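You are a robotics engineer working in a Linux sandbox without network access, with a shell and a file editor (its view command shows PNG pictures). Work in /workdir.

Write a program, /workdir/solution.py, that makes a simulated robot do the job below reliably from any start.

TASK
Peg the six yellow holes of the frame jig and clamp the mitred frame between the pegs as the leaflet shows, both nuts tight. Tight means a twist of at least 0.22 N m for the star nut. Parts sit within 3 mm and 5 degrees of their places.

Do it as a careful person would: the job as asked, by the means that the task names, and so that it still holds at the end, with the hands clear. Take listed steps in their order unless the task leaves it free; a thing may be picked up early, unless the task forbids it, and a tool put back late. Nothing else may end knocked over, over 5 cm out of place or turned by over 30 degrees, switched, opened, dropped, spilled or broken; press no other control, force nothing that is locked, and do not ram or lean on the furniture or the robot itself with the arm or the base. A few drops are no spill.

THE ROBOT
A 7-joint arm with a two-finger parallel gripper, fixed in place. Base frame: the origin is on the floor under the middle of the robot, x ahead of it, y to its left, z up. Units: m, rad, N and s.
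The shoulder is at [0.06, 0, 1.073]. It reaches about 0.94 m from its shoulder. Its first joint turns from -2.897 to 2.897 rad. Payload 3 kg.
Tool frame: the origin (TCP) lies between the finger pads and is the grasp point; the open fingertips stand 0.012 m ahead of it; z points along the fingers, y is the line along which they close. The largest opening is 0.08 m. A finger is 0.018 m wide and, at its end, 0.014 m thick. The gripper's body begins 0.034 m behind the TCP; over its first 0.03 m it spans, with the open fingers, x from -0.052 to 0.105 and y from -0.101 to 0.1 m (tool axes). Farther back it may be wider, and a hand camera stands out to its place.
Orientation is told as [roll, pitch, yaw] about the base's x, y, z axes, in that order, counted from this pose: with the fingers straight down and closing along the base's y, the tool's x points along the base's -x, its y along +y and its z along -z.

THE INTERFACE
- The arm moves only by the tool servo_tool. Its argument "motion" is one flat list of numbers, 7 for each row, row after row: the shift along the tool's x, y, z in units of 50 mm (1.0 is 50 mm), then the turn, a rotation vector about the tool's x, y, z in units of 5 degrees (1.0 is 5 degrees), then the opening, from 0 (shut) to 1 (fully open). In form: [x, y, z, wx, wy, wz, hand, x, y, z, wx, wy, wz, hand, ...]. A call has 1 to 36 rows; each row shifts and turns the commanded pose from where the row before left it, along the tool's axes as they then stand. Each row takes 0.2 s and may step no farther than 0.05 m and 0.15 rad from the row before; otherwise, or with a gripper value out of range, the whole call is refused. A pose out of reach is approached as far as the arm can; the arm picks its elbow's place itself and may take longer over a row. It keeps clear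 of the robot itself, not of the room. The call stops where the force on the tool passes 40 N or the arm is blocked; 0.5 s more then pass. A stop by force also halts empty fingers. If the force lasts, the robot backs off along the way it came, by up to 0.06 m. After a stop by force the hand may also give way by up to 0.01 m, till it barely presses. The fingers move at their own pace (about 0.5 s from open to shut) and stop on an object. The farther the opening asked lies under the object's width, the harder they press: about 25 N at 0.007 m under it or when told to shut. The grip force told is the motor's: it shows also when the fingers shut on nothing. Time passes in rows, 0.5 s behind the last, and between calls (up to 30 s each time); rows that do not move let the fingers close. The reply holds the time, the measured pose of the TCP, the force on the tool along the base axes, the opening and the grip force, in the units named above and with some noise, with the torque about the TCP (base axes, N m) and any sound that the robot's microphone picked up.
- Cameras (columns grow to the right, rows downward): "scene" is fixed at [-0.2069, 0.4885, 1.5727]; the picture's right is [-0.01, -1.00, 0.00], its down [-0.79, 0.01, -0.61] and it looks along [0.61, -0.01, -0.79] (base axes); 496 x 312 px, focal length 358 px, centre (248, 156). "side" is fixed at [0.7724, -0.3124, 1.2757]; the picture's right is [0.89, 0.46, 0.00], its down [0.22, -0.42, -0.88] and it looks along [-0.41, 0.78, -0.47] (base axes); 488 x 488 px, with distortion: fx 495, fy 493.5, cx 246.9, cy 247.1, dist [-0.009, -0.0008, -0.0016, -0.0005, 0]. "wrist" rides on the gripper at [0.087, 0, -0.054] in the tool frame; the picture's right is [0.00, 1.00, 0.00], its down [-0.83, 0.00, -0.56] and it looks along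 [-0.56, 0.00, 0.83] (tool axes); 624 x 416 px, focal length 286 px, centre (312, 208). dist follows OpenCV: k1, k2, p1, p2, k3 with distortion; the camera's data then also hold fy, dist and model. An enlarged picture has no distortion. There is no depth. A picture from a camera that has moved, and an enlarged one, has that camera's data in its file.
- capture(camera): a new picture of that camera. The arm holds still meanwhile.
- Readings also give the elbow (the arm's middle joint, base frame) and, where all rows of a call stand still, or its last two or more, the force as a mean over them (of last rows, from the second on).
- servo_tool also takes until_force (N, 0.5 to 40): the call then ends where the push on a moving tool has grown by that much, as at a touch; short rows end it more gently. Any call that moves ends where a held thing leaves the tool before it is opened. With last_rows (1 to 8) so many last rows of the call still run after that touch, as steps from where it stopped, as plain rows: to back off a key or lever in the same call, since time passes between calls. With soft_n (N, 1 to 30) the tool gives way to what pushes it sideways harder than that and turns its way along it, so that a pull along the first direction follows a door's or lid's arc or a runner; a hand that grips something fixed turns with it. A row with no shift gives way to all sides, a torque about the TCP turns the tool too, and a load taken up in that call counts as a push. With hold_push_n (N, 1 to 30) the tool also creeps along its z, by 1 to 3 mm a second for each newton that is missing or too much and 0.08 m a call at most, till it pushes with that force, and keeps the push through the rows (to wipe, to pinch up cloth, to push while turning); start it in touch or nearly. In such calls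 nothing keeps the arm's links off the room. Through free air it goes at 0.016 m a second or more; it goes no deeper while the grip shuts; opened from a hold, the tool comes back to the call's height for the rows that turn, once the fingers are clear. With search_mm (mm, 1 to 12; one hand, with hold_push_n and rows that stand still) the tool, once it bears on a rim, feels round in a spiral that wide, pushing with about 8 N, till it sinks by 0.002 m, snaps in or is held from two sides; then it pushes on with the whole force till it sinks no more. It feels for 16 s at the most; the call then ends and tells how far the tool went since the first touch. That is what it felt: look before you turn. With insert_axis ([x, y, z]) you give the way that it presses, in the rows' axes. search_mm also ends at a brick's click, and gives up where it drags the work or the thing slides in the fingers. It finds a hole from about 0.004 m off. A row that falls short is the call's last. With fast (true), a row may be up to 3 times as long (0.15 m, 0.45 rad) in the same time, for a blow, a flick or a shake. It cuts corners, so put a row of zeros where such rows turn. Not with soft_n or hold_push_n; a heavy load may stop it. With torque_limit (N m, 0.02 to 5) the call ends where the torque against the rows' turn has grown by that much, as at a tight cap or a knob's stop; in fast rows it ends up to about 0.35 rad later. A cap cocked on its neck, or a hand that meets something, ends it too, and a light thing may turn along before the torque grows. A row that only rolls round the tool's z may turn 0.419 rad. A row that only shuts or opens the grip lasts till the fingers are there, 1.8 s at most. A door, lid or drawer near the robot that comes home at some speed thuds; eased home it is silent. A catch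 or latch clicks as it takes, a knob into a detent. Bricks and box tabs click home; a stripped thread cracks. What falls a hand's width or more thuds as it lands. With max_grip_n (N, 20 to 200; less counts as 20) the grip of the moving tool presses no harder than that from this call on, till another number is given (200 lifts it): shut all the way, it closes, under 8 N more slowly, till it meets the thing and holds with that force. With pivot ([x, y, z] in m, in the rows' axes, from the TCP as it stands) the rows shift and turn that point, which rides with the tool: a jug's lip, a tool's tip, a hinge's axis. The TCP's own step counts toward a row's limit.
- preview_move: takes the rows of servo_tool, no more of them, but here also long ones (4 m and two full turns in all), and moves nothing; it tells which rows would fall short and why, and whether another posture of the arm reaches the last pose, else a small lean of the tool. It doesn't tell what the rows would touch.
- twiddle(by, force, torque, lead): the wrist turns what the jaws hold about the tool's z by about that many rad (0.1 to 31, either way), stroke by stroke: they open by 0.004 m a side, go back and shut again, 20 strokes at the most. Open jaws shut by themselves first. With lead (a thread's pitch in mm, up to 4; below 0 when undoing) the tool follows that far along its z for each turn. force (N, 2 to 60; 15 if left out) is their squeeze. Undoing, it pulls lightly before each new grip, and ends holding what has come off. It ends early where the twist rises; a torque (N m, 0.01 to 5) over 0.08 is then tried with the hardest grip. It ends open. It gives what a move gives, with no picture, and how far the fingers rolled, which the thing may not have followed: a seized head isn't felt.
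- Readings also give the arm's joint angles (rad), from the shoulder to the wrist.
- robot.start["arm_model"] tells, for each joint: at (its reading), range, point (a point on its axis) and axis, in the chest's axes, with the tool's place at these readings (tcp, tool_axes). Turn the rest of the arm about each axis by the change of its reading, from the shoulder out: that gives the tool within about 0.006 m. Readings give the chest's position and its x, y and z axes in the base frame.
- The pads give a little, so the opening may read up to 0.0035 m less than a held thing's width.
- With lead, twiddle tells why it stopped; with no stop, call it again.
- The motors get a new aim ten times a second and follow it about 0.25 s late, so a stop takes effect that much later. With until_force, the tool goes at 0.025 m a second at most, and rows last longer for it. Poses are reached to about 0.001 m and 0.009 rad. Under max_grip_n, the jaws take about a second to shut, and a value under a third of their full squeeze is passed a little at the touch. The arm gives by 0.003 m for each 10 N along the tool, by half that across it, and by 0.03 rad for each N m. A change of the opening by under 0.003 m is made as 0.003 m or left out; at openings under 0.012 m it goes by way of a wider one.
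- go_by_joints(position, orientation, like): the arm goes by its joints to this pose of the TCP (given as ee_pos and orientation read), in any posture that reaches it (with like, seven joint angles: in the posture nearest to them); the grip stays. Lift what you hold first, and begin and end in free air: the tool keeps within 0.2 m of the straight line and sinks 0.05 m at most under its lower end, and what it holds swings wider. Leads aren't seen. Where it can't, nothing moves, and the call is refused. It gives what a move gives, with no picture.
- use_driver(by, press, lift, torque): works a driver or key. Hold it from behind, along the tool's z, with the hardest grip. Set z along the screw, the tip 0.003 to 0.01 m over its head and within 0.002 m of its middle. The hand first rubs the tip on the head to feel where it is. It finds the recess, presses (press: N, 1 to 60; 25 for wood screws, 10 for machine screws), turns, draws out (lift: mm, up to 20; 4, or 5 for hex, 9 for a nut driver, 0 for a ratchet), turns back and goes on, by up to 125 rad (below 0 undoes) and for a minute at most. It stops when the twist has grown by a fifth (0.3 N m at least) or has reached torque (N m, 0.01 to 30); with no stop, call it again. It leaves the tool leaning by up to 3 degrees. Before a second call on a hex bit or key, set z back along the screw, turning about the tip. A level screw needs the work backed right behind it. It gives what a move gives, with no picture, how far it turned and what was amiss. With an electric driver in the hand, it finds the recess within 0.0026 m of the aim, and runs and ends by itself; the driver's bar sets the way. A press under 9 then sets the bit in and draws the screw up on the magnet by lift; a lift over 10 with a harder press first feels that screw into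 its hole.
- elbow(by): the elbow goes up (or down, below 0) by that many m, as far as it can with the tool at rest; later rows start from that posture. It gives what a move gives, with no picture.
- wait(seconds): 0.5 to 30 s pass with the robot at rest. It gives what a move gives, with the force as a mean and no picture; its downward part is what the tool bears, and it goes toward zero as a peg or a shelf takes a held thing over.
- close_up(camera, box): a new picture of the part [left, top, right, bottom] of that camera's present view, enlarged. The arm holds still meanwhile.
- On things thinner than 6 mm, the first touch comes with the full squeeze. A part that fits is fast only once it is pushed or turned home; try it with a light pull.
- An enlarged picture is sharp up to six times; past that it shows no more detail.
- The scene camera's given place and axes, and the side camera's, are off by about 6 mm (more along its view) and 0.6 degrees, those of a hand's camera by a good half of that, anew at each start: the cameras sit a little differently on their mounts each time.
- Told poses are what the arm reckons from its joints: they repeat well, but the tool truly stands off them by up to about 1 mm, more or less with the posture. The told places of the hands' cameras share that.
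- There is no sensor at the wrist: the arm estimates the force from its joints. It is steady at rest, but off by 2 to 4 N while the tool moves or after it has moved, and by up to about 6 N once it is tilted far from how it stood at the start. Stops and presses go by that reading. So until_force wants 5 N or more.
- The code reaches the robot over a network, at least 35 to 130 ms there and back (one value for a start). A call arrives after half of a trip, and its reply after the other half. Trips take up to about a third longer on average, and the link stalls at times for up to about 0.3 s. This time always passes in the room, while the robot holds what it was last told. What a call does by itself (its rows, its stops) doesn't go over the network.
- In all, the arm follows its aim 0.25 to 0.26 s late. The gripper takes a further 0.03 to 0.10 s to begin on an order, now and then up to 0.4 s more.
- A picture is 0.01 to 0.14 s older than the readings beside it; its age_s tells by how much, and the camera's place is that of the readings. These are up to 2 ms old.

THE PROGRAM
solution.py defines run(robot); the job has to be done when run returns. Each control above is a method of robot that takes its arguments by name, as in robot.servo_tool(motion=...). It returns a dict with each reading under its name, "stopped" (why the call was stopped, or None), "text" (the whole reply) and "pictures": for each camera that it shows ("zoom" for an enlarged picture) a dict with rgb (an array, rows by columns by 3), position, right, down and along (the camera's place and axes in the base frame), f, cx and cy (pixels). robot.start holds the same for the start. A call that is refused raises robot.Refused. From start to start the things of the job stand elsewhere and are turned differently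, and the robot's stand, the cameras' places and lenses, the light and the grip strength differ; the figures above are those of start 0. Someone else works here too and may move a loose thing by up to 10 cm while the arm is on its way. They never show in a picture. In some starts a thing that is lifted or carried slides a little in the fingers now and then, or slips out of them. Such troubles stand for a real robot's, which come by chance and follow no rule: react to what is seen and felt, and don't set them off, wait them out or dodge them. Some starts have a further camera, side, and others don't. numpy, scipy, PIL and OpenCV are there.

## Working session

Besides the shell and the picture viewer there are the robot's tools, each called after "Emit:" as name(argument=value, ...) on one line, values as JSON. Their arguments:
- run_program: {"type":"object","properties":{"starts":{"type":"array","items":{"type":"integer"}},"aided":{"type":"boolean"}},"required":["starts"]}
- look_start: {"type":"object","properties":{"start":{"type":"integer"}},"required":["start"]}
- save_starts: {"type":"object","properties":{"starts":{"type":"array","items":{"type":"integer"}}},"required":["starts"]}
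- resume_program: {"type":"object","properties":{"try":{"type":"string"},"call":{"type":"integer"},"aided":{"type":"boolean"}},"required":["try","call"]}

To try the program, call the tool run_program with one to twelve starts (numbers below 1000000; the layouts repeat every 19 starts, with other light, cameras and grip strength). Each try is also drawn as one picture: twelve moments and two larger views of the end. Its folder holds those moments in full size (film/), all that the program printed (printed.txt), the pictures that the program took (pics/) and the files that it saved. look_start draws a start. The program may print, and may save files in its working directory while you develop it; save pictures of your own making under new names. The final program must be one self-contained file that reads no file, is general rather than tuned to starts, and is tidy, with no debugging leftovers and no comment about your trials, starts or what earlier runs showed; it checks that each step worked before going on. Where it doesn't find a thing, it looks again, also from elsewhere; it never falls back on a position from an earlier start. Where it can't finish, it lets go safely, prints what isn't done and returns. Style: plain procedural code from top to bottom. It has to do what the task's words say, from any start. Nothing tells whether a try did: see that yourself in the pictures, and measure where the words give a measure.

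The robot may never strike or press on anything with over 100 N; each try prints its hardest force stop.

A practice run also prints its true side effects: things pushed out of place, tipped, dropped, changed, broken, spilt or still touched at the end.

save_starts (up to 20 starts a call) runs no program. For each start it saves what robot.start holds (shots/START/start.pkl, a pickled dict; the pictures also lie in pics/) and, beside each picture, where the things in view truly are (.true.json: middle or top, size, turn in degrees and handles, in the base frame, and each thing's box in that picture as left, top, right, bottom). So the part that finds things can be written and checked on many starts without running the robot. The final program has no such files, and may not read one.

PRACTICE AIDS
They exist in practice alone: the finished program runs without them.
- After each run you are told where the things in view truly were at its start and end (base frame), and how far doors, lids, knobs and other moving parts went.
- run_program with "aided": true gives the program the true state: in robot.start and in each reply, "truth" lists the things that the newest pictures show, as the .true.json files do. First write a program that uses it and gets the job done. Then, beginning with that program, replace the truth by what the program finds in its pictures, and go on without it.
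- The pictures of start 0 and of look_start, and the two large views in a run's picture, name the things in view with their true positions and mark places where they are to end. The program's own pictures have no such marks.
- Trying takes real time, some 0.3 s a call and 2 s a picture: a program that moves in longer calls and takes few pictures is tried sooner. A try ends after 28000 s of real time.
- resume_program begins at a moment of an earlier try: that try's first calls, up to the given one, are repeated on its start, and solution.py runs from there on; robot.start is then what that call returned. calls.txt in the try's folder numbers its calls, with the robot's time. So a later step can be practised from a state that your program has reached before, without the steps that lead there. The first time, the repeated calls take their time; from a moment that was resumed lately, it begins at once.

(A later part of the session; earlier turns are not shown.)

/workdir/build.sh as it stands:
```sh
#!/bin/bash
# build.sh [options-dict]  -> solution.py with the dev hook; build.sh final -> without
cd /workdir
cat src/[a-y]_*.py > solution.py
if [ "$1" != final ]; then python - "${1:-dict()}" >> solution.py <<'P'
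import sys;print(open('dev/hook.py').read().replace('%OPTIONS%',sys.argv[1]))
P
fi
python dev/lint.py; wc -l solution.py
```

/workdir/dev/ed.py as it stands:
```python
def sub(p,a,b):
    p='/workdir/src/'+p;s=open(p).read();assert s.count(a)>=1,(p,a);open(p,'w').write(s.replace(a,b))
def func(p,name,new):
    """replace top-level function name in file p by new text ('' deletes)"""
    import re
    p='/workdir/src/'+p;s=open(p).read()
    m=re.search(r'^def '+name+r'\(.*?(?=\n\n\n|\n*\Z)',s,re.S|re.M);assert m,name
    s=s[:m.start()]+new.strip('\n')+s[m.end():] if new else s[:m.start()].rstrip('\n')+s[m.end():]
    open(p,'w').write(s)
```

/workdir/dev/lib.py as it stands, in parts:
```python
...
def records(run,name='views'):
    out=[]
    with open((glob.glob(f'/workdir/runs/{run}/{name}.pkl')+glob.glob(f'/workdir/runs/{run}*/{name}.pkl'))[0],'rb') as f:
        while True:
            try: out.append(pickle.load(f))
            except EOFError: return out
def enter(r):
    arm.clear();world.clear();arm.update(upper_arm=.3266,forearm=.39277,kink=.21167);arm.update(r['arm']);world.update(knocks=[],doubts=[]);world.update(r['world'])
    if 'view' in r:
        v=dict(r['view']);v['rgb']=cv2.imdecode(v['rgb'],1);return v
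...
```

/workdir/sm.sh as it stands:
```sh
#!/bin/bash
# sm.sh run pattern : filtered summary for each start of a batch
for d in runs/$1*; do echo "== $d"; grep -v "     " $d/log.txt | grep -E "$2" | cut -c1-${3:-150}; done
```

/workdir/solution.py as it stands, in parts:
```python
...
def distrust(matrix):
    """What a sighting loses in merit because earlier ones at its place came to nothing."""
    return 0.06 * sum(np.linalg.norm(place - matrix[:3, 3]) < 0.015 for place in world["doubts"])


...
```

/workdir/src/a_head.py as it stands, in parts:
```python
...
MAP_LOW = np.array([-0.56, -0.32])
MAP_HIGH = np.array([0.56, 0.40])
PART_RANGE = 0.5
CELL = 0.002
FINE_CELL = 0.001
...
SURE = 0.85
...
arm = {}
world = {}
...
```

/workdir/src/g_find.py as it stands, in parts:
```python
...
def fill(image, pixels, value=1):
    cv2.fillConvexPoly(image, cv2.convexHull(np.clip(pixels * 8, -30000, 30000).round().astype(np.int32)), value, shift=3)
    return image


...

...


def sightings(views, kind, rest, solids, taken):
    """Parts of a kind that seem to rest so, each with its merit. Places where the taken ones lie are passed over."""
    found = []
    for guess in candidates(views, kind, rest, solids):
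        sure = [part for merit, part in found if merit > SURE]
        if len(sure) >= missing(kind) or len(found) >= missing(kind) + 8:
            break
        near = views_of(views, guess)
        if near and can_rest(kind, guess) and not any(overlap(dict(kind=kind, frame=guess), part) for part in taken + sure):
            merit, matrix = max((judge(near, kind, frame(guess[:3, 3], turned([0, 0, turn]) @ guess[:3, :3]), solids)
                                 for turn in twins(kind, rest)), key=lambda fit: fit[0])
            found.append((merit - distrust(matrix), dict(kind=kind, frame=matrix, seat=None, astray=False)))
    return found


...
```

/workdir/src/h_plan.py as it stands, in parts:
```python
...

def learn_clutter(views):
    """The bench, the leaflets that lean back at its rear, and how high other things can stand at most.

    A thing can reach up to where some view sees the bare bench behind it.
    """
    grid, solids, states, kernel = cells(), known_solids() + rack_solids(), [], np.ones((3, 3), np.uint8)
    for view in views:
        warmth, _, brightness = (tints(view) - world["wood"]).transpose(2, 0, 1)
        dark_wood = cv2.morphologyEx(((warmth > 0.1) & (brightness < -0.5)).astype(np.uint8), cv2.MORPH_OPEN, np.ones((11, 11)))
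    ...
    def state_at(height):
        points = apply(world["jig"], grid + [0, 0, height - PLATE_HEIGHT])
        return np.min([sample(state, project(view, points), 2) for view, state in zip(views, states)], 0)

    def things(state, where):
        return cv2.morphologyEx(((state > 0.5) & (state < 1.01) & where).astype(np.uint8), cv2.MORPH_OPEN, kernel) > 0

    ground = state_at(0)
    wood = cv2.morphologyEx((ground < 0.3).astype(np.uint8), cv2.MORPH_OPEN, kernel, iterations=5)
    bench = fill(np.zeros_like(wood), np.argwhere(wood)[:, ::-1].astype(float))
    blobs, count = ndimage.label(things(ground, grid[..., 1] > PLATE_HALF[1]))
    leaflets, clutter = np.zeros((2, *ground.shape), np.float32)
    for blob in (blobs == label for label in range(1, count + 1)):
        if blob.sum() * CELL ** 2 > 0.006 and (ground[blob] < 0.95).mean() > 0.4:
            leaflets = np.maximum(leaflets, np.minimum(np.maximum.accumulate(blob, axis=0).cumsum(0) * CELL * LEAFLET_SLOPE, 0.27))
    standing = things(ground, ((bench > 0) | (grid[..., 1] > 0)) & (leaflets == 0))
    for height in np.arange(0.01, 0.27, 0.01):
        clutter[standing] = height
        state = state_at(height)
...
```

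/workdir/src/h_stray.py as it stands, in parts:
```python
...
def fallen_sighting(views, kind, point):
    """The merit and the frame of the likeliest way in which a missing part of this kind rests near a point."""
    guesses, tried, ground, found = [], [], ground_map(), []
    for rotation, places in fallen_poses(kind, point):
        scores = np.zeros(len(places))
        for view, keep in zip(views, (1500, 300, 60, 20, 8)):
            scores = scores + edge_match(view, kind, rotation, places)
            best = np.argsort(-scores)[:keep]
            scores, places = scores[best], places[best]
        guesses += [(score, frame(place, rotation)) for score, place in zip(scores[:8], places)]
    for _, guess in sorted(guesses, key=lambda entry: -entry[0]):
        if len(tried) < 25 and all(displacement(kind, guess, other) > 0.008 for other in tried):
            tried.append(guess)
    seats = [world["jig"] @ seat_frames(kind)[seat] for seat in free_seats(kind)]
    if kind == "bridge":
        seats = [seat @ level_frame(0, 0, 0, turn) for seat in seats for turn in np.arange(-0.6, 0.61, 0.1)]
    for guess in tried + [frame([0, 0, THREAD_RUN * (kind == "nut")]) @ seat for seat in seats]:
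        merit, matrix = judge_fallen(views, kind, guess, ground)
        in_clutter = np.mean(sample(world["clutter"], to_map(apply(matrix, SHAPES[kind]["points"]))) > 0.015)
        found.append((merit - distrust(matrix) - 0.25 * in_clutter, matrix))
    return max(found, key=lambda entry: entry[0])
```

View /tmp/a.png

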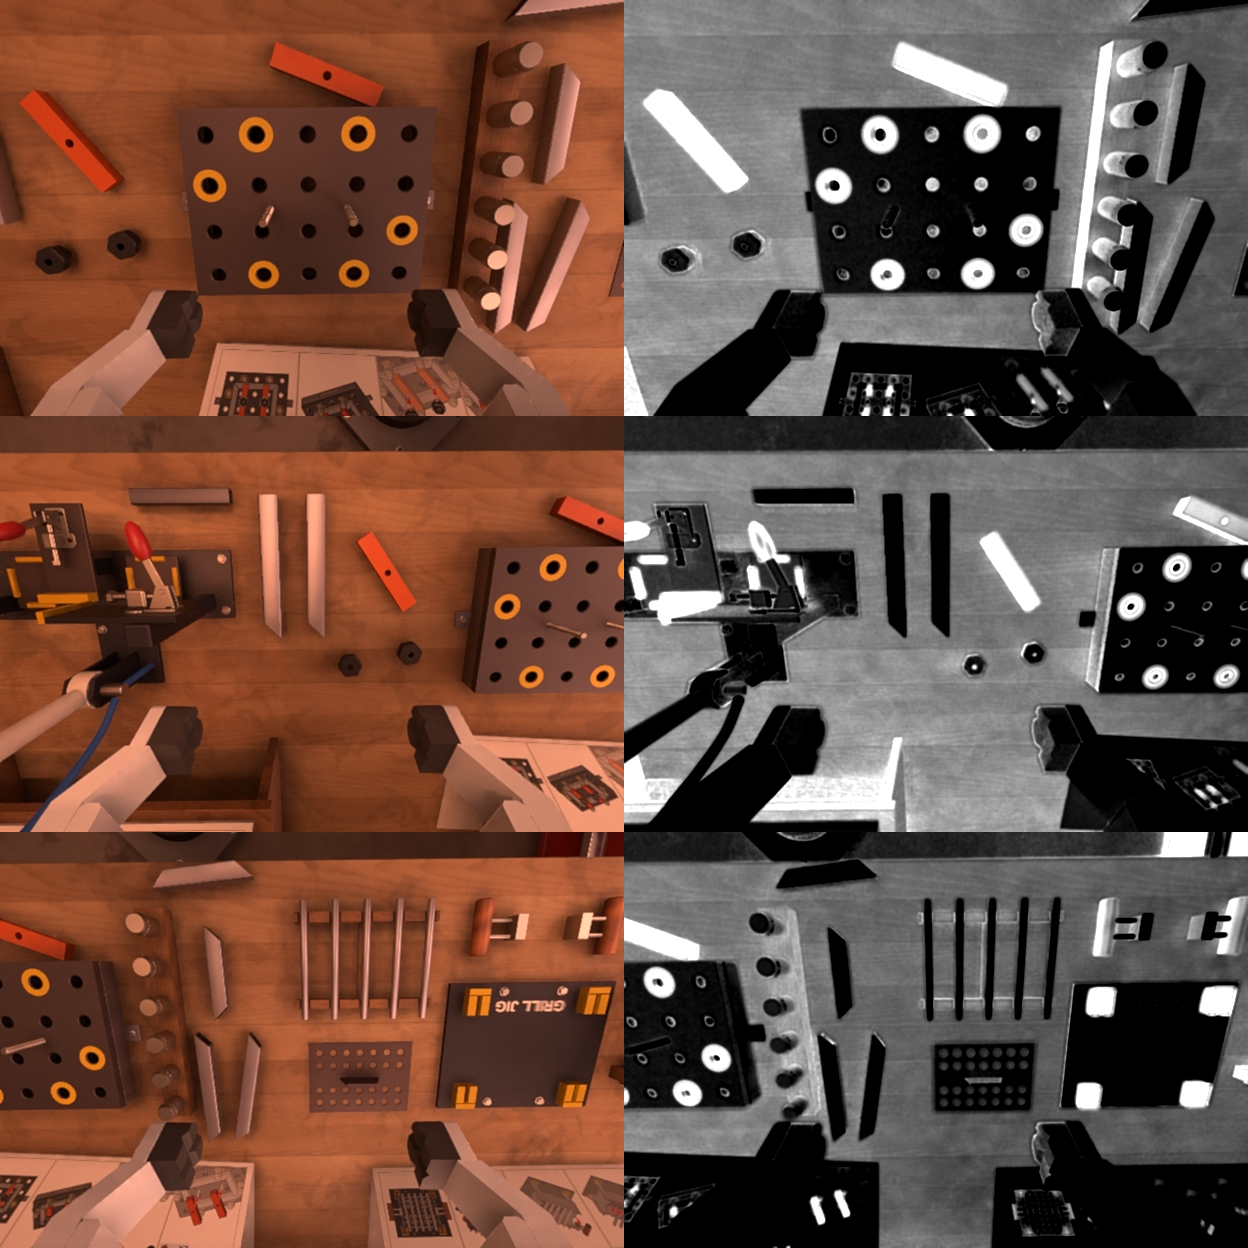

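```bash
cd /workdir && cat > /tmp/e.py <<'E'
exec(open('dev/ed.py').read())
sub('h_plan.py','''def learn_clutter(views):''','''def bench_outline(wood):
    """The bench on the map: what its bare wood spans, behind the straight front edge at which most of it begins."""
    rows, columns = np.indices(wood.shape)
    seen = wood.any(0)
    fronts = [wood.argmax(0)[seen] - slope * columns[0, seen] for slope in BENCH_SLOPES]
    _, slope, front = max(((np.abs(starts - start) < 1.5).sum(), slope, start)
                          for slope, starts in zip(BENCH_SLOPES, fronts) for start in starts[::5])
    wood = wood * (rows - slope * columns > front - 1.5)
    return fill(np.zeros_like(wood), np.argwhere(wood)[:, ::-1].astype(float))


def learn_clutter(views):''')
sub('h_plan.py','''    wood = cv2.morphologyEx((ground < 0.3).astype(np.uint8), cv2.MORPH_OPEN, kernel, iterations=5)
    bench = fill(np.zeros_like(wood), np.argwhere(wood)[:, ::-1].astype(float))
''','''    bench = bench_outline(cv2.morphologyEx((ground < 0.3).astype(np.uint8), cv2.MORPH_OPEN, kernel, iterations=5))
''')
sub('a_head.py','PART_RANGE = 0.5\n','BENCH_SLOPES = np.arange(-0.3, 0.3, 0.004)\nPART_RANGE = 0.5\n')
E
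python /tmp/e.py
cat > /tmp/t3.py <<'E'
exec(open('dev/lib.py').read())
import os
ims=[]
for d in sorted(glob.glob('runs/031_*')+glob.glob('runs/036_*')+glob.glob('runs/049_*')):
    run=os.path.basename(d)
    try: S=records(run,'states')[0]
    except Exception as e: print(run,'nostate');continue
    RR=[r for r in records(run) if r['n']<=S['n']];views=[enter(r) for r in RR][-10:];enter(S)
    if 'bench' not in world: continue
    old=world['bench'].copy()
    for v in views: v['camera']=v['told']@arm['mount']
    t=time.time();learn_clutter(views)
    e=lambda b:[round((MAP_LOW[1]+CELL*b[:,c].argmax())*1000) for c in (80,180,280,380,480)]
    print(run,len(RR),e(old),e(world['bench']),round(time.time()-t,1),int(((world['clutter']>0.05)[:70]&(world['bench'][:70]>0)).sum()))
E
python /tmp/t3.py
```

```text
031_start24 10 [-220, -220, -220, -220, -218] [-220, -220, -220, -220, -218] 1.6 0
031_start25 10 [-220, -222, -222, -222, -222] [-220, -222, -222, -222, -222] 1.7 0
031_start26 10 [-220, -220, -220, -220, -220] [-220, -220, -220, -220, -220] 1.6 0
031_start27 10 [-220, -220, -220, -220, -220] [-220, -220, -220, -220, -220] 1.6 0
031_start28 10 [-222, -222, -222, -222, -222] [-222, -222, -222, -222, -222] 1.5 0
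031_start29 10 [-220, -220, -220, -220, -220] [-220, -220, -220, -220, -220] 1.7 0
031_start30 10 [-222, -222, -222, -220, -220] [-222, -222, -222, -220, -220] 1.7 0
031_start31 10 [-222, -222, -222, -220, -220] [-222, -222, -222, -220, -220] 1.5 0
031_start32 10 [-220, -220, -222, -222, -222] [-220, -220, -222, -222, -222] 1.5 0
031_start33 10 [-222, -224, -224, -222, -222] [-222, -224, -224, -222, -222] 1.5 0
031_start34 10 [-220, -220, -220, -220, -220] [-220, -220, -220, -220, -220] 1.5 0
031_start35 10 [-222, -222, -222, -220, -220] [-222, -222, -222, -220, -220] 1.5 0
036_start36 10 [-220, -220, -220, -220, -220] [-220, -220, -220, -220, -220] 1.5 0
036_start38 10 [-220, -220, -220, -220, -220] [-220, -220, -220, -220, -220] 1.5 0
036_start39 10 [-222, -222, -222, -220, -220] [-222, -222, -222, -220, -220] 1.6 0
036_start40 10 [-220, -220, -220, -220, -220] [-220, -220, -220, -220, -220] 1.5 0
036_start41 10 [-222, -222, -222, -220, -220] [-222, -222, -222, -220, -220] 1.5 0
036_start42 10 [-222, -222, -222, -220, -220] [-222, -222, -222, -220, -220] 1.5 0
036_start43 10 [-220, -220, -220, -220, -220] [-220, -220, -220, -220, -220] 1.5 0
036_start44 10 [-220, -222, -222, -222, -220] [-220, -222, -222, -222, -220] 1.6 0
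036_start45 10 [-222, -222, -222, -222, -220] [-222, -222, -222, -222, -220] 1.5 0
036_start46 20 [-320, -312, -296, -266, -236] [-224, -224, -224, -222, -220] 1.6 0
036_start47 10 [-222, -222, -222, -222, -222] [-222, -222, -222, -222, -222] 1.5 0
049_start221 10 [-220, -220, -220, -220, -220] [-220, -220, -220, -220, -220] 1.5 0
049_start246 10 [-220, -222, -222, -222, -220] [-220, -222, -222, -222, -220] 1.5 0
049_start284 20 [-220, -222, -222, -222, -222] [-220, -222, -222, -222, -222] 1.5 0
049_start291 10 [-220, -220, -220, -220, -220] [-220, -220, -220, -220, -220] 1.6 0
049_start295 10 [-222, -222, -222, -220, -220] [-222, -222, -222, -220, -220] 1.6 0
049_start302 10 [-222, -222, -222, -222, -220] [-222, -222, -222, -222, -220] 1.6 0
049_start311 10 [-222, -222, -222, -222, -220] [-222, -222, -222, -222, -220] 1.5 0
049_start316 10 [-222, -222, -222, -220, -220] [-222, -222, -222, -220, -220] 1.5 0
049_start328 10 [-220, -220, -220, -220, -220] [-220, -220, -220, -220, -220] 1.5 0
049_start339 10 [-220, -220, -220, -220, -220] [-220, -220, -220, -220, -220] 1.5 0
049_start356 10 [-242, -238, -234, -230, -226] [-222, -222, -222, -222, -222] 1.6 0
049_start37 30 [-236, -262, -250, -240, -228] [-222, -222, -222, -222, -220] 1.4 0
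```

```bash
cd /workdir && ./sm.sh 049_start295 "TROUBLE|FALLEN|FAULT" 200; grep -n "40 N\|force on the tool passed\|STOP" runs/049_start295/log.txt | cut -c1-300 | head; ./sm.sh 049_start302 "NEXT|TROUBLE|FALLEN|FOUND|PICK|PUT|STROKE|SWIV|CHECK" 170 | sed -n 14,100p
```

```text
== runs/049_start295
[283 t762] FAULTS []
238:[216 t346]     servo 8 {'hold_push_n': 14} [0.581, 0.495, 0.7676] [0.0, -0.001, 0.697] F [0.1, -1.1, -0.7] T [0.27, -0.07, -0.05] o 0.0307 J [0.74, 0.94, 0.02, 1.43, -0.03, 0.77, 0.08] {'stopped': 'stopped in row 2: the force on the tool passed its limit at 40 N (the readings are from after the 
[81 t127] CHECK peg 3 True (0.4 -0.2 0 0 0 0) [np.float64(0.86), np.float64(0.82)] 
[81 t127] NEXT peg real 181
[81 t127] PICK peg (-194.7 99.9 -8.3 0 0 0) grip (0 0 13 0 0 135) 0.041
[95 t146] CHECK peg 4 True (-0.3 0.1 0.1 0 0 0) [np.float64(0.95), np.float64(0.91)] 
[95 t146] NEXT peg real 206
[95 t146] PICK peg (-194.9 -140 -8.3 0 0 0) grip (0 0 13 0 0 135) 0.041
[108 t162] CHECK peg 5 True (-0.1 0.2 0 0 0 0) [np.float64(0.95), np.float64(0.85)] 
[108 t162] NEXT long tube real 229
[108 t162] NEXT long tube real 229
[108 t162] PICK long tube (-271.2 55.1 -30.9 0 0 -77.3) grip (0 0 7 0 0 180) 0.03600000000000002
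[125 t188] CHECK long tube 0 True (0.7 1 -0.2 0 0 -0.1) [np.float64(0.23), np.float64(0.43)] 
[125 t188] NEXT long tube real 265
[125 t188] PICK long tube (131 157.4 -30.7 0 0 136.6) grip (-20 0 12 0 -14.3 0) 0.036000000000000004
[134 t201] TROUBLE the long tube would not go into its place
[134 t201] PUT long tube (125 150 -30 0 0 180)
[148 t221] NEXT long tube real 307
[154 t230] CHECK long tube 0 True (1 1.2 -0.4 0 0 -0.3) [np.float64(0.22), np.float64(0.37)] 
[154 t230] NEXT long tube real 318
[154 t230] PICK long tube (123 149.8 -29.9 0 0 -179.7) grip (0 0 7 0 0 180) 0.03000000000000002
[170 t252] CHECK long tube 1 True (-0.4 -0.9 -0.1 0 0 0.2) [np.float64(0.92), np.float64(0.98)] 
[170 t252] NEXT short tube real 352
[176 t259] CHECK long tube 1 True (-0.2 -0.6 -0.5 0 0 0) [np.float64(0.93), np.float64(0.86)] 
[176 t259] CHECK long tube 0 True (1.1 1.2 -0.5 0 0 -0.4) [np.float64(0.25), np.float64(0.37)] 
[176 t259] NEXT short tube real 365
[176 t259] PICK short tube (-315.9 -141.7 -30.9 0 0 90.7) grip (20 0 9 0 6.9 0) 0.036000000000000004
[194 t288] CHECK short tube 0 True (0 -0.3 -0.2 0 0 0.1) [np.float64(0.96), np.float64(0.85)] 
[194 t288] NEXT short tube real 408
[194 t288] STROKE short tube (-47.2 190.4 -30.8 0 0 169.7) (-47.2 190.4 -6.7 -128.9 -107.6 -19.5) (-103.5 159.9 -6.7 -128.9 -107.6 -19.5)
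[210 t322] FOUND short tube (-102.6 167.1 -30.4 0 0 170.5) 1.0 
[210 t322] NEXT short tube real 449
[210 t322] PICK short tube (-102.6 167.1 -30.4 0 0 170.5) grip (20 0 9 0 6.9 0) 0.036000000000000004
[228 t356] CHECK short tube 1 True (0 -0.9 -0.1 0 0 -0.2) [np.float64(0.21), np.float64(0.21)] 
[228 t356] NEXT bridge real 493
[234 t368] CHECK short tube 0 True (0 0.1 0.2 0 0 0.4) [np.float64(0.21), np.float64(1.0)] 
[234 t368] CHECK short tube 1 True (0 -0.8 0.1 0 0 0.2) [np.float64(1.0), np.float64(0.9)] 
[234 t368] CHECK long tube 1 True (0 -0.6 -0.3 0 0 0.1) [np.float64(0.9), np.float64(1.0)] 
[234 t368] CHECK long tube 0 True (0 0.1 -0.1 0 0 0.1) [np.float64(0.21), np.float64(0.22)] 
[234 t368] NEXT bridge real 507
[234 t368] PICK bridge (-94.3 -154.1 -32.5 0 0 53.8) grip (0 0 7 0 0 0) 0.038
[247 t385] CHECK bridge 0 True (0.1 -1.1 -0.4 0 0 0) [np.float64(0.99), np.float64(1.0)] 
[247 t385] NEXT bridge real 530
[247 t385] PICK bridge (204.3 -94.1 -32.8 0 0 151.4) grip (0 0 7 0 0 0) 0.038
[260 t403] CHECK bridge 1 True (-0.4 0 -0.2 0 0 0.2) [np.float64(0.99), np.float64(1.0)] 
[260 t403] NEXT nut real 557
[266 t411] CHECK bridge 0 True (0.7 -1 0.2 0 0 0) [np.float64(1.0), np.float64(1.0)] 
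[266 t411] CHECK bridge 1 True (-0.2 0.1 0.2 0 0 0.2) [np.float64(1.0), np.float64(0.99)] 
[266 t411] CHECK short tube 0 True (0 0 0 0 0 0.5) [np.float64(0.99), np.float64(1.0)] 
[266 t411] CHECK short tube 1 True (0 -0.8 -0.1 0 0 0.1) [np.float64(1.0), np.float64(0.96)] 
[266 t411] CHECK long tube 1 True (0 -0.5 -0.1 0 0 0.2) [np.float64(0.96), np.float64(0.98)] 
[266 t411] CHECK long tube 0 True (0 0.2 0 0 0 0.1) [np.float64(0.26), np.float64(0.23)] 
[266 t411] NEXT nut real 567
[266 t411] PICK nut (240.9 74.8 -29 0 0 14.8) grip (0 0 5 0 0 0) 0.047009856485934975
[275 t424] TROUBLE the nut slipped out of the fingers
[291 t454] FALLEN nut 5 0.4 (-44.5 -74.5 30.3 158.9 70.4 -1.4) -0.99  6s
[321 t512] FALLEN nut 5 0.49 (-11.7 52.4 32.4 80.8 68.6 -57.4) -0.17  5s
[351 t565] FALLEN nut 5 0.47 (-135.2 -2.1 -18.2 70.6 72.7 -65.9) -0.06  5s
[381 t619] FALLEN nut 5 0.96 (297.5 46.6 -29.9 174.2 -37.1 -3.7) -1.0  5s
[381 t619] NEXT nut real 799
[387 t634] CHECK bridge 0 True (0.8 -0.9 0.2 0 0 0) [np.float64(0.29), np.float64(1.0)] 
[387 t634] CHECK bridge 1 True (0 0.1 0.2 0 0 0.1) [np.float64(1.0), np.float64(1.0)] 
[387 t634] CHECK short tube 0 True (0 0 0 0 0 0.4) [np.float64(1.0), np.float64(1.0)] 
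[387 t634] CHECK short tube 1 True (0 -0.9 0 0 0 0.2) [np.float64(1.0), np.float64(0.89)] 
[387 t634] CHECK long tube 1 True (0 -0.7 -0.2 0 0 0.1) [np.float64(0.89), np.float64(0.99)] 
[387 t634] CHECK long tube 0 True (0 0.3 -0.1 0 0 0.1) [np.float64(0.23), np.float64(0.22)] 
[387 t634] NEXT nut real 809
[387 t634] SWIVEL False
[387 t634] TROUBLE there is no way to grip a nut
[403 t667] FALLEN nut 5 0.38 (95.5 -24.9 29.3 1.3 177.6 -0.3) -1.0  5s
[434 t725] FALLEN nut 5 0.41 (93.6 -24.2 31.1 7.3 178.8 0.9) -1.0  5s
[465 t778] FALLEN nut 5 0.46 (-135 -3.9 -23 124.5 -0.4 -128) 0.03  5s
[497 t834] FALLEN nut 5 0.9 (297.3 46.4 -29.3 -35.5 -174.4 3.3) -1.0  5s
[497 t834] NEXT nut real 995
[503 t849] CHECK bridge 0 True (0.6 -1 0.2 0 0 0.1) [np.float64(0.28), np.float64(1.0)] 
[503 t849] CHECK bridge 1 True (0 0 0.1 0 0 0.2) [np.float64(1.0), np.float64(0.99)] 
[503 t849] CHECK short tube 0 True (0 -0.1 0 0 0 0.5) [np.float64(0.99), np.float64(1.0)] 
[503 t849] CHECK short tube 1 True (0 -0.7 -0.1 0 0 0.1) [np.float64(1.0), np.float64(0.92)] 
[503 t849] CHECK long tube 1 True (0 -0.6 -0.2 0 0 0.2) [np.float64(0.92), np.float64(0.98)] 
[503 t849] CHECK long tube 0 True (0 0.2 0 0 0 0.2) [np.float64(0.23), np.float64(0.26)] 
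[503 t849] NEXT nut real 1005
[503 t849] PICK nut (297.3 46.4 -29.3 -35.5 -174.4 3.3) grip (0.3 -0.2 -5.7 159 1.7 79.4) 0.04752512196088547
[510 t861] PUT nut (250 75 -21.3 1.8 -102.9 2.2)
[536 t911] FALLEN nut 5 0.93 (254.2 77.6 -23.7 118.2 -17.6 -117.3) -0.01  5s
[536 t911] NEXT nut real 1060
[536 t911] PICK nut (254.2 77.6 -23.7 118.2 -17.6 -117.3) grip (-1.4 0.4 5 -6.8 -44.2 -16.5) 0.049179363788636535
[544 t932] PUT nut (250 75 -26.2 -14.1 19.2 106.1)
[556 t951] FOUND nut (251.2 69.2 -28.9 0 0 43.5) 1.0 
[556 t951] NEXT nut real 1092
```

```bash
cd /workdir && sed -n 230,246p runs/049_start295/log.txt | cut -c1-520 | sed 's/J \[[^]]*\]//'; grep -l "passed its limit" runs/0[3-4]*/log.txt; for f in runs/0[3-4]*/log.txt; do grep -H "passed its limit" $f | sed -E 's/J \[[^]]*\]//; s/T \[[^]]*\]//' | sed -E "s/\{'stopped'.*(stop of|hardest|about) /… /" | cut -c1-230; done | head -30
```

```text
[210 t337]     servo 3  [0.3627, 0.5472, 0.863] [0.005, 0.0, 0.782] F [0.6, -0.7, -1.1] T [0.18, 0.07, -0.15] o 0.0278   
[211 t338] CHECK bridge 0 True (0 0.1 -0.7 0 0 -0.2) [np.float64(0.97), np.float64(1.0)] 
[211 t338] NEXT bridge real 491
[211 t338] STROKE bridge (152 115.8 -32.4 0 0 174.9) (152 115.8 -12.4 121.5 -132.8 0) (242.5 117.9 -12.4 121.5 -132.8 0)
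[212 t338]     servo 9  [0.581, 0.4948, 0.8178] [-0.002, 0.003, 0.702] F [1.6, -1.0, 0.9] T [0.19, 0.26, 0.03] o 0.0307   
[213 t343] CONFIRM bridge 1 True (-0.2 -0.3 -0.6 0 0 0) 0.99 [1. 1.]
[214 t343]     servo 1  [0.5816, 0.4959, 0.8076] [0.002, -0.003, 0.693] F [1.6, -1.1, -0.4] T [0.25, -0.09, -0.02] o 0.0307   
[215 t344]     servo 10 {'until_force': 8} [0.5812, 0.4952, 0.7703] [0.0, -0.001, 0.697] F [0.3, -1.4, -0.2] T [0.14, -0.03, 0.04] o 0.0307   
[216 t346]     servo 8 {'hold_push_n': 14} [0.581, 0.495, 0.7676] [0.0, -0.001, 0.697] F [0.1, -1.1, -0.7] T [0.27, -0.07, -0.05] o 0.0307  {'stopped': 'stopped in row 2: the force on the tool passed its limit at 40 N (the readings are from after the stop); the commanded pose is now the measured one'} 
[217 t347]     servo 36 {'hold_push_n': 14} [0.6474, 0.4367, 0.7678] [0.0, -0.008, 0.695] F [-0.5, -0.9, 14.4] T [-0.08, 0.13, -0.03] o 0.0307   
[218 t355]     servo 1 {'hold_push_n': 14} [0.6474, 0.4367, 0.7678] [0.002, -0.008, 0.695] F [-2.0, 2.1, 14.6] T [-0.1, 0.1, -0.05] o 0.0307   
[219 t356]     servo 3  [0.646, 0.4322, 0.8079] [0.0, -0.005, 0.695] F [0.1, -0.8, -0.3] T [0.17, 0.11, -0.14] o 0.0307   
[220 t357]     servo 2  [0.6483, 0.4373, 0.8188] [0.0, -0.005, 0.695] F [0.6, -2.0, -0.6] T [0.35, -0.07, -0.32] o 0.0307   
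[220 t358] LOOK AGAIN
[221 t358]     servo 5  [0.6244, 0.4187, 0.9602] [0.0, 0.252, 0.637] F [-0.2, -2.6, 0.0] T [0.36, 0.02, -0.06] o 0.08   
[223 t360]     servo 8  [0.6489, 0.4271, 0.9611] [0.007, 0.349, 1.547] F [0.1, -0.5, -0.1] T [-0.04, 0.17, 0.18] o 0.08   
[225 t362]     servo 21  [0.6388, 0.4402, 0.9611] [-0.005, 0.351, -0.262] F [-2.4, -0.3, -1.2] T [0.03, -0.28, -0.04] o 0.08   
runs/031_start25/log.txt
runs/031_start35/log.txt
runs/036_start36/log.txt
runs/036_start42/log.txt
runs/036_start44/log.txt
runs/036_start45/log.txt
runs/049_start295/log.txt
runs/049_start37/log.txt
runs/031_start25/log.txt:[161 t243]     servo 10 {'until_force': 16} [0.2663, 0.3452, 0.7722] [0.0, 0.0, 0.899] F [0.3, -1.2, -0.7]  o 0.0296  {'stopped': 'stopped in row 6: the force on the tool passed its limit at 40 N (the read
runs/031_start35/log.txt:[222 t379]     servo 24 {'until_force': 16} [0.3064, 0.3138, 0.7687] [0.002, 0.002, 1.089] F [-1.7, -0.2, 0.2]  o 0.0308  {'stopped': 'stopped in row 3: the force on the tool passed its limit at 40 N (the 
runs/031_start35/log.txt:[235 t401]     servo 24 {'until_force': 16} [0.3076, 0.3135, 0.7687] [-0.002, -0.002, 1.087] F [-0.7, -0.2, -0.2]  o 0.0305  {'stopped': 'stopped in row 3: the force on the tool passed its limit at 40 N (t
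runs/036_start36/log.txt:[160 t240]     servo 24 {'hold_push_n': 7} [0.5794, 0.5919, 0.7734] [0.0, 0.3, -2.536] F [2.3, 0.4, 2.4]  o 0.0296  {'stopped': 'stopped in row 11: the force on the tool passed its limit at 40 N (the readi
runs/036_start42/log.txt:[161 t240]     servo 35 {'hold_push_n': 7} [0.5132, 0.5771, 0.7729] [-0.005, 0.305, -2.367] F [0.8, 0.8, -2.6]  o 0.0304  {'stopped': 'stopped in row 28: the force on the tool passed its limit at 40 N (the
runs/036_start44/log.txt:[162 t255]     servo 18 {'hold_push_n': 7} [0.2719, 0.3392, 0.772] [0.0, -0.004, 0.897] F [0.1, -2.3, 0.2]  o 0.0304  {'stopped': 'stopped in row 6: the force on the tool passed its limit at 40 N (the read
runs/036_start45/log.txt:[236 t492]     twidd 0 {'by': 31, 'lead': 1.25, 'torque': 0.4} [0.4355, 0.406, 0.8351] [0.007, 0.004, -1.068] F [-1.1, -1.4, 0.2]  o 0.0324  {'stopped': 'the force on the tool passed its limit at 40 N (the
runs/036_start45/log.txt:[236 t521] TWIDDLE ('the force on the tool passed its limit at 40 N (the readings are from after the stop); the commanded pose is now the measured one', 38.241) 0.0324
runs/049_start295/log.txt:[216 t346]     servo 8 {'hold_push_n': 14} [0.581, 0.495, 0.7676] [0.0, -0.001, 0.697] F [0.1, -1.1, -0.7]  o 0.0307  {'stopped': 'stopped in row 2: the force on the tool passed its limit at 40 N (the rea
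runs/049_start37/log.txt:[678 t1254]     servo 5 {'soft_n': 8} [0.6421, 0.0804, 0.8134] [0.0, -0.157, -0.016] F [2.0, -1.8, 0.5]  o 0.0076  {'stopped': 'stopped in row 1: the force on the tool passed its limit at 40 N (the reading
runs/049_start37/log.txt:[1367 t2667]     servo 5 {'soft_n': 8} [0.5933, 0.0268, 0.8135] [-0.002, -0.197, 1.558] F [0.4, 0.6, 5.4]  o 0.0  {'stopped': 'stopped in row 1: the force on the tool passed its limit at 40 N (the readings
```

```bash
cd /workdir && tail -3 runs/049_start295/printed.txt; sed -n 214,218p runs/049_start295/calls.txt | cut -c1-300; cat dev/hook.py | head -120; ls; ls runs | wc -l; df -h . | tail -1
```

```text
The frame is clamped in the jig and both nuts are tight.
214 343.8 s servo_tool
215 346.3 s servo_tool
216 347.3 s servo_tool
217 355.0 s servo_tool
218 355.8 s servo_tool


# ================= development hook (not part of the final program)
import pickle, time, sys, copy, traceback, os
DEV = dict(n=0, pic=0, t0=time.time())
DEV.update(%OPTIONS%)
np.set_printoptions(suppress=True, linewidth=250)
def _log(*a):
    with open('log.txt', 'a') as f: print(f"[{DEV['n']} t{arm.get('reply', {}).get('t', 0):.0f}]", *a, file=f)
def _dump(name, obj):
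    with open(name, 'ab') as f: pickle.dump(obj, f)
def _v6(m): return '(' + ' '.join(f'{x + 0:g}' for x in np.r_[m[:3, 3] * 1000, np.degrees(Rotation.from_matrix(m[:3, :3]).as_rotvec())].round(1)) + ')'
class _Robot:
    def __init__(s, robot): s.robot, s.start, s.Refused = robot, robot.start, robot.Refused
    def __getattr__(s, name):
        def call(**kw):
            r = getattr(s.robot, name)(**kw); DEV['n'] += 1
            if r.get('truth') is not None and name == 'capture': DEV['truth'] = r['truth']
            if name != 'capture':
                extra = {k: v for k, v in r.items() if k not in ('t', 'ee_pos', 'orientation', 'contact_force', 'ft_torque', 'opening', 'grip_force', 'joint angles', 'elbow', 'chest position', 'chest axes', 'text', 'pictures', 'truth', 'mean force') and not k.startswith(('joints allow', 'stopped in', 'stops so far')) and v is not None}
                odd = [l for l in r['text'].split('\n') if l.split(':')[0] not in r and not l.startswith('stopped')]
                _log('   ', name[:5], len(kw.get('motion', [])) // 7, {k: v for k, v in kw.items() if k not in ('motion', 'insert_axis')} or '', r['ee_pos'], r['orientation'], 'F', r['contact_force'], 'T', r['ft_torque'], 'o', r['opening'], 'J', np.round(r['joint angles'], 2).tolist(), extra or '', odd or '')
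            return r
        return call
def _state():
    return dict(arm={k: v for k, v in arm.items() if k not in ('robot', 'reply')}, world=dict(world))
_capture = capture
def capture(camera='wrist'):
    v = _capture(camera); DEV['pic'] += 1
    s = _state(); s['world'] = {k: x for k, x in s['world'].items() if k not in ('bench', 'clutter', 'leaflets')}
    _dump('views.pkl', dict(n=DEV['n'], tag=[f.name for f in traceback.extract_stack()[-6:-1]], view=dict(v, rgb=cv2.imencode('.png', v['rgb'])[1]), truth=DEV.get('truth'), **s))
    return v
def _wrap(name, before=None, after=None):
    f = globals()[name]
    def g(*a, **k):
        c = before(*a, **k) if before else None
        t = time.process_time(); r = f(*a, **k)
        if after: after(r, c, time.process_time() - t, *a, **k)
        return r
    globals()[name] = g
def _rel(m): return _v6(inverse(world['jig']) @ m)
def _g(G): return _v6(G @ frame([0, 0, 0], FINGERS_DOWN))
def _snap(kind):
    _dump('states.pkl', dict(n=DEV['n'], **_state())); _log('NEXT', kind, f"real {time.time() - DEV['t0']:.0f}")
    if DEV.get('do'): exec(DEV.pop('do'), globals())
    if kind == DEV.get('stop'): raise SystemExit
    if DEV.get('each'): exec(DEV['each'], dict(globals(), G=globals(), kind=kind))
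_wrap('next_step', lambda: _snap(next(filter(free_seats, SHAPES))))
_wrap('fallen_sighting', None, lambda r, c, t, v, k, p: _log('FALLEN', k, len(v), round(r[0], 2), _rel(r[1]), round(r[1][2, 2], 2), _true(k, r[1]), f'{t:.0f}s'))
_wrap('judge_fallen', None, lambda r, c, t, *a: DEV.update(merit=round(r[0], 2)))
_wrap('twiddle', None, lambda r, c, t, **k: _log('TWIDDLE', r, arm['opening']))
_wrap('shortcomings', None, lambda r, c, t: _log('FAULTS', r))
_wrap('pick', lambda p, g, o: _log('PICK', p['kind'], _rel(p['frame']), 'grip', _g(g), o))
_wrap('put_down', lambda p, m: _log('PUT', p['kind'], _rel(m)))
_wrap('drag', lambda p, t: _log('STROKE', p['kind'], _rel(p['frame']), _rel(t[0]), _rel(t[-1])))
_wrap('look_again', lambda p: _log('LOOK AGAIN'))
_wrap('review', None, lambda r, c, t, *a: _log('REVIEW missing', [k for k in SHAPES if missing(k)], f'{t:.1f}s'))
_wrap('find_parts', lambda *a: list(world['parts']), lambda r, c, t, *a: len(c) and [_log('FOUND', p['kind'], _rel(p['frame']), round(p['frame'][2, 2], 2), _true(p['kind'], p['frame'])) for p in world['parts'] if not any(p is q for q in c)])
_wrap('judge', None, lambda r, c, t, *a: DEV.update(merit=round(r[0], 2)))
_wrap('survey', None, lambda r, c, t: _log('SURVEY', _v6(world['jig']), 'mount', _v6(arm['mount']), 'missing', [k for k in SHAPES if missing(k)], f'{t:.1f}s'))
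_wrap('fit_part', None, lambda r, c, t, *a, **k: DEV.setdefault('fits', []).append(round(r[1], 2)))
_wrap('likeness', None, lambda r, c, t, *a: DEV.update(like=np.round(r, 2)))
_wrap('confirm', lambda p, v, *a: p['frame'], lambda r, c, t, p, v, *a: (len(v) == 1 or a) and _log('CONFIRM', p['kind'], len(v), r, _v6(inverse(c) @ p['frame']), DEV['merit'], DEV['like']))
_NAME = {'peg': 'locating peg', 'long tube': 'long mitred tube', 'short tube': 'short mitred tube', 'bridge': 'clamp bridge', 'nut': 'star nut'}
def _true(kind, m, axes=np.eye(4)):
    ts = [t for t in DEV.get('truth') or [] if t['name'] == _NAME[kind]]
    if not ts: return ''
    t = min(ts, key=lambda t: np.linalg.norm(t['centre'] - m[:3, 3]))
    return f"true {(axes[:3, :3].T @ (t['centre'] - m[:3, 3]) * 1000).round(1)} tilt {t['tilt']}"
def _hold0(p): DEV['fits'] = []; return p['grip']
_wrap('look_at_hold', _hold0, lambda r, c, t, p: _log('HOLD', p['kind'], _v6(c @ inverse(p['grip'])), 'fits', len(DEV['fits']), DEV['fits'][0], max(DEV['fits']), 'jig', _rel(r), 'part', _v6(inverse(r) @ tool_frame(arm['pose']) @ inverse(p['grip'])), _true(p['kind'], tool_frame(arm['pose']) @ inverse(p['grip']), tool_frame(arm['pose']) @ inverse(p['grip']))))
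_wrap('fit_resting', None, lambda r, c, t, *a, **k: DEV.update(rest=r))
_wrap('seen_in_seat', None, lambda r, c, t, *a: DEV.update(seen=r))
_wrap('sits_right', None, lambda r, c, t, p, v: _log('CHECK', p['kind'], p['seat'], r, DEV.get('seen') is not None and _v6(inverse(p['frame']) @ DEV['seen']), DEV['fits'][-2:], _true(p['kind'], p['frame'])))
_init = Trouble.__init__
def _trouble(s, *a): _init(s, *a); _log('TROUBLE', *a)
Trouble.__init__ = _trouble
PATIENCE = DEV.get('patience', PATIENCE)
_run = run
_meet = lambda r, f=meet_robot: (f(type('R', (), dict(start=pickle.load(open('/workdir/shots/0/start.pkl', 'rb')))), ))
def run(robot):
    robot = _Robot(robot)
    if DEV.get('resume'):
        folder, n = DEV['resume']
        with open(f'/workdir/runs/{folder}/states.pkl', 'rb') as f:
            while (s := pickle.load(f))['n'] != n: pass
        def resumed(robot):
            _meet(robot); arm.update(s['arm'], robot=robot); world.update(knocks=[], doubts=[], checked=None); world.update(s['world']); [p.setdefault('astray', False) for p in world['parts']]; note(robot.start); DEV['n'] = n
        globals().update(meet_robot=resumed, survey=lambda: None)
    try: _run(robot)
    except SystemExit: pass
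    except Exception: _log(traceback.format_exc()); print(traceback.format_exc()[-600:])
    _dump('states.pkl', dict(n=DEV['n'], **_state())); _log('END', f"real {time.time() - DEV['t0']:.0f}")
_wrap('rolling_frames', None, lambda r, c, t, *a: _log('ROLL', r and (_rel(r[0]), _rel(r[-2])), f'{t:.1f}s'))
_wrap('swivel', None, lambda r, c, t, p, m: _log('SWIVEL', r))
all_scene.png
all_wrist.png
build.sh
cal0.npy
dev
lg.sh
pics
runs
shots
sm.sh
solution.py
src
start0
tr.py
v.png
v2.png
145
/dev/vda        252G   18G   65G  22% /
```

```bash
cd /workdir && cat > /tmp/e.py <<'E'
exec(open('dev/ed.py').read())
func('g_find.py','distrust','''def tempered(merit, matrix):
    """The merit of a sighting; one that is not sure loses some where earlier ones at its place came to nothing."""
    return merit - 0.06 * sum(np.linalg.norm(place - matrix[:3, 3]) < 0.015 for place in world["doubts"] if merit < SURE)''')
sub('g_find.py','merit - distrust(matrix)','tempered(merit, matrix)')
sub('h_stray.py','merit - distrust(matrix) - 0.25 * in_clutter','tempered(merit - 0.25 * in_clutter, matrix)')
E
python /tmp/e.py; ./build.sh "dict()"
```

```text
2137 solution.py
```

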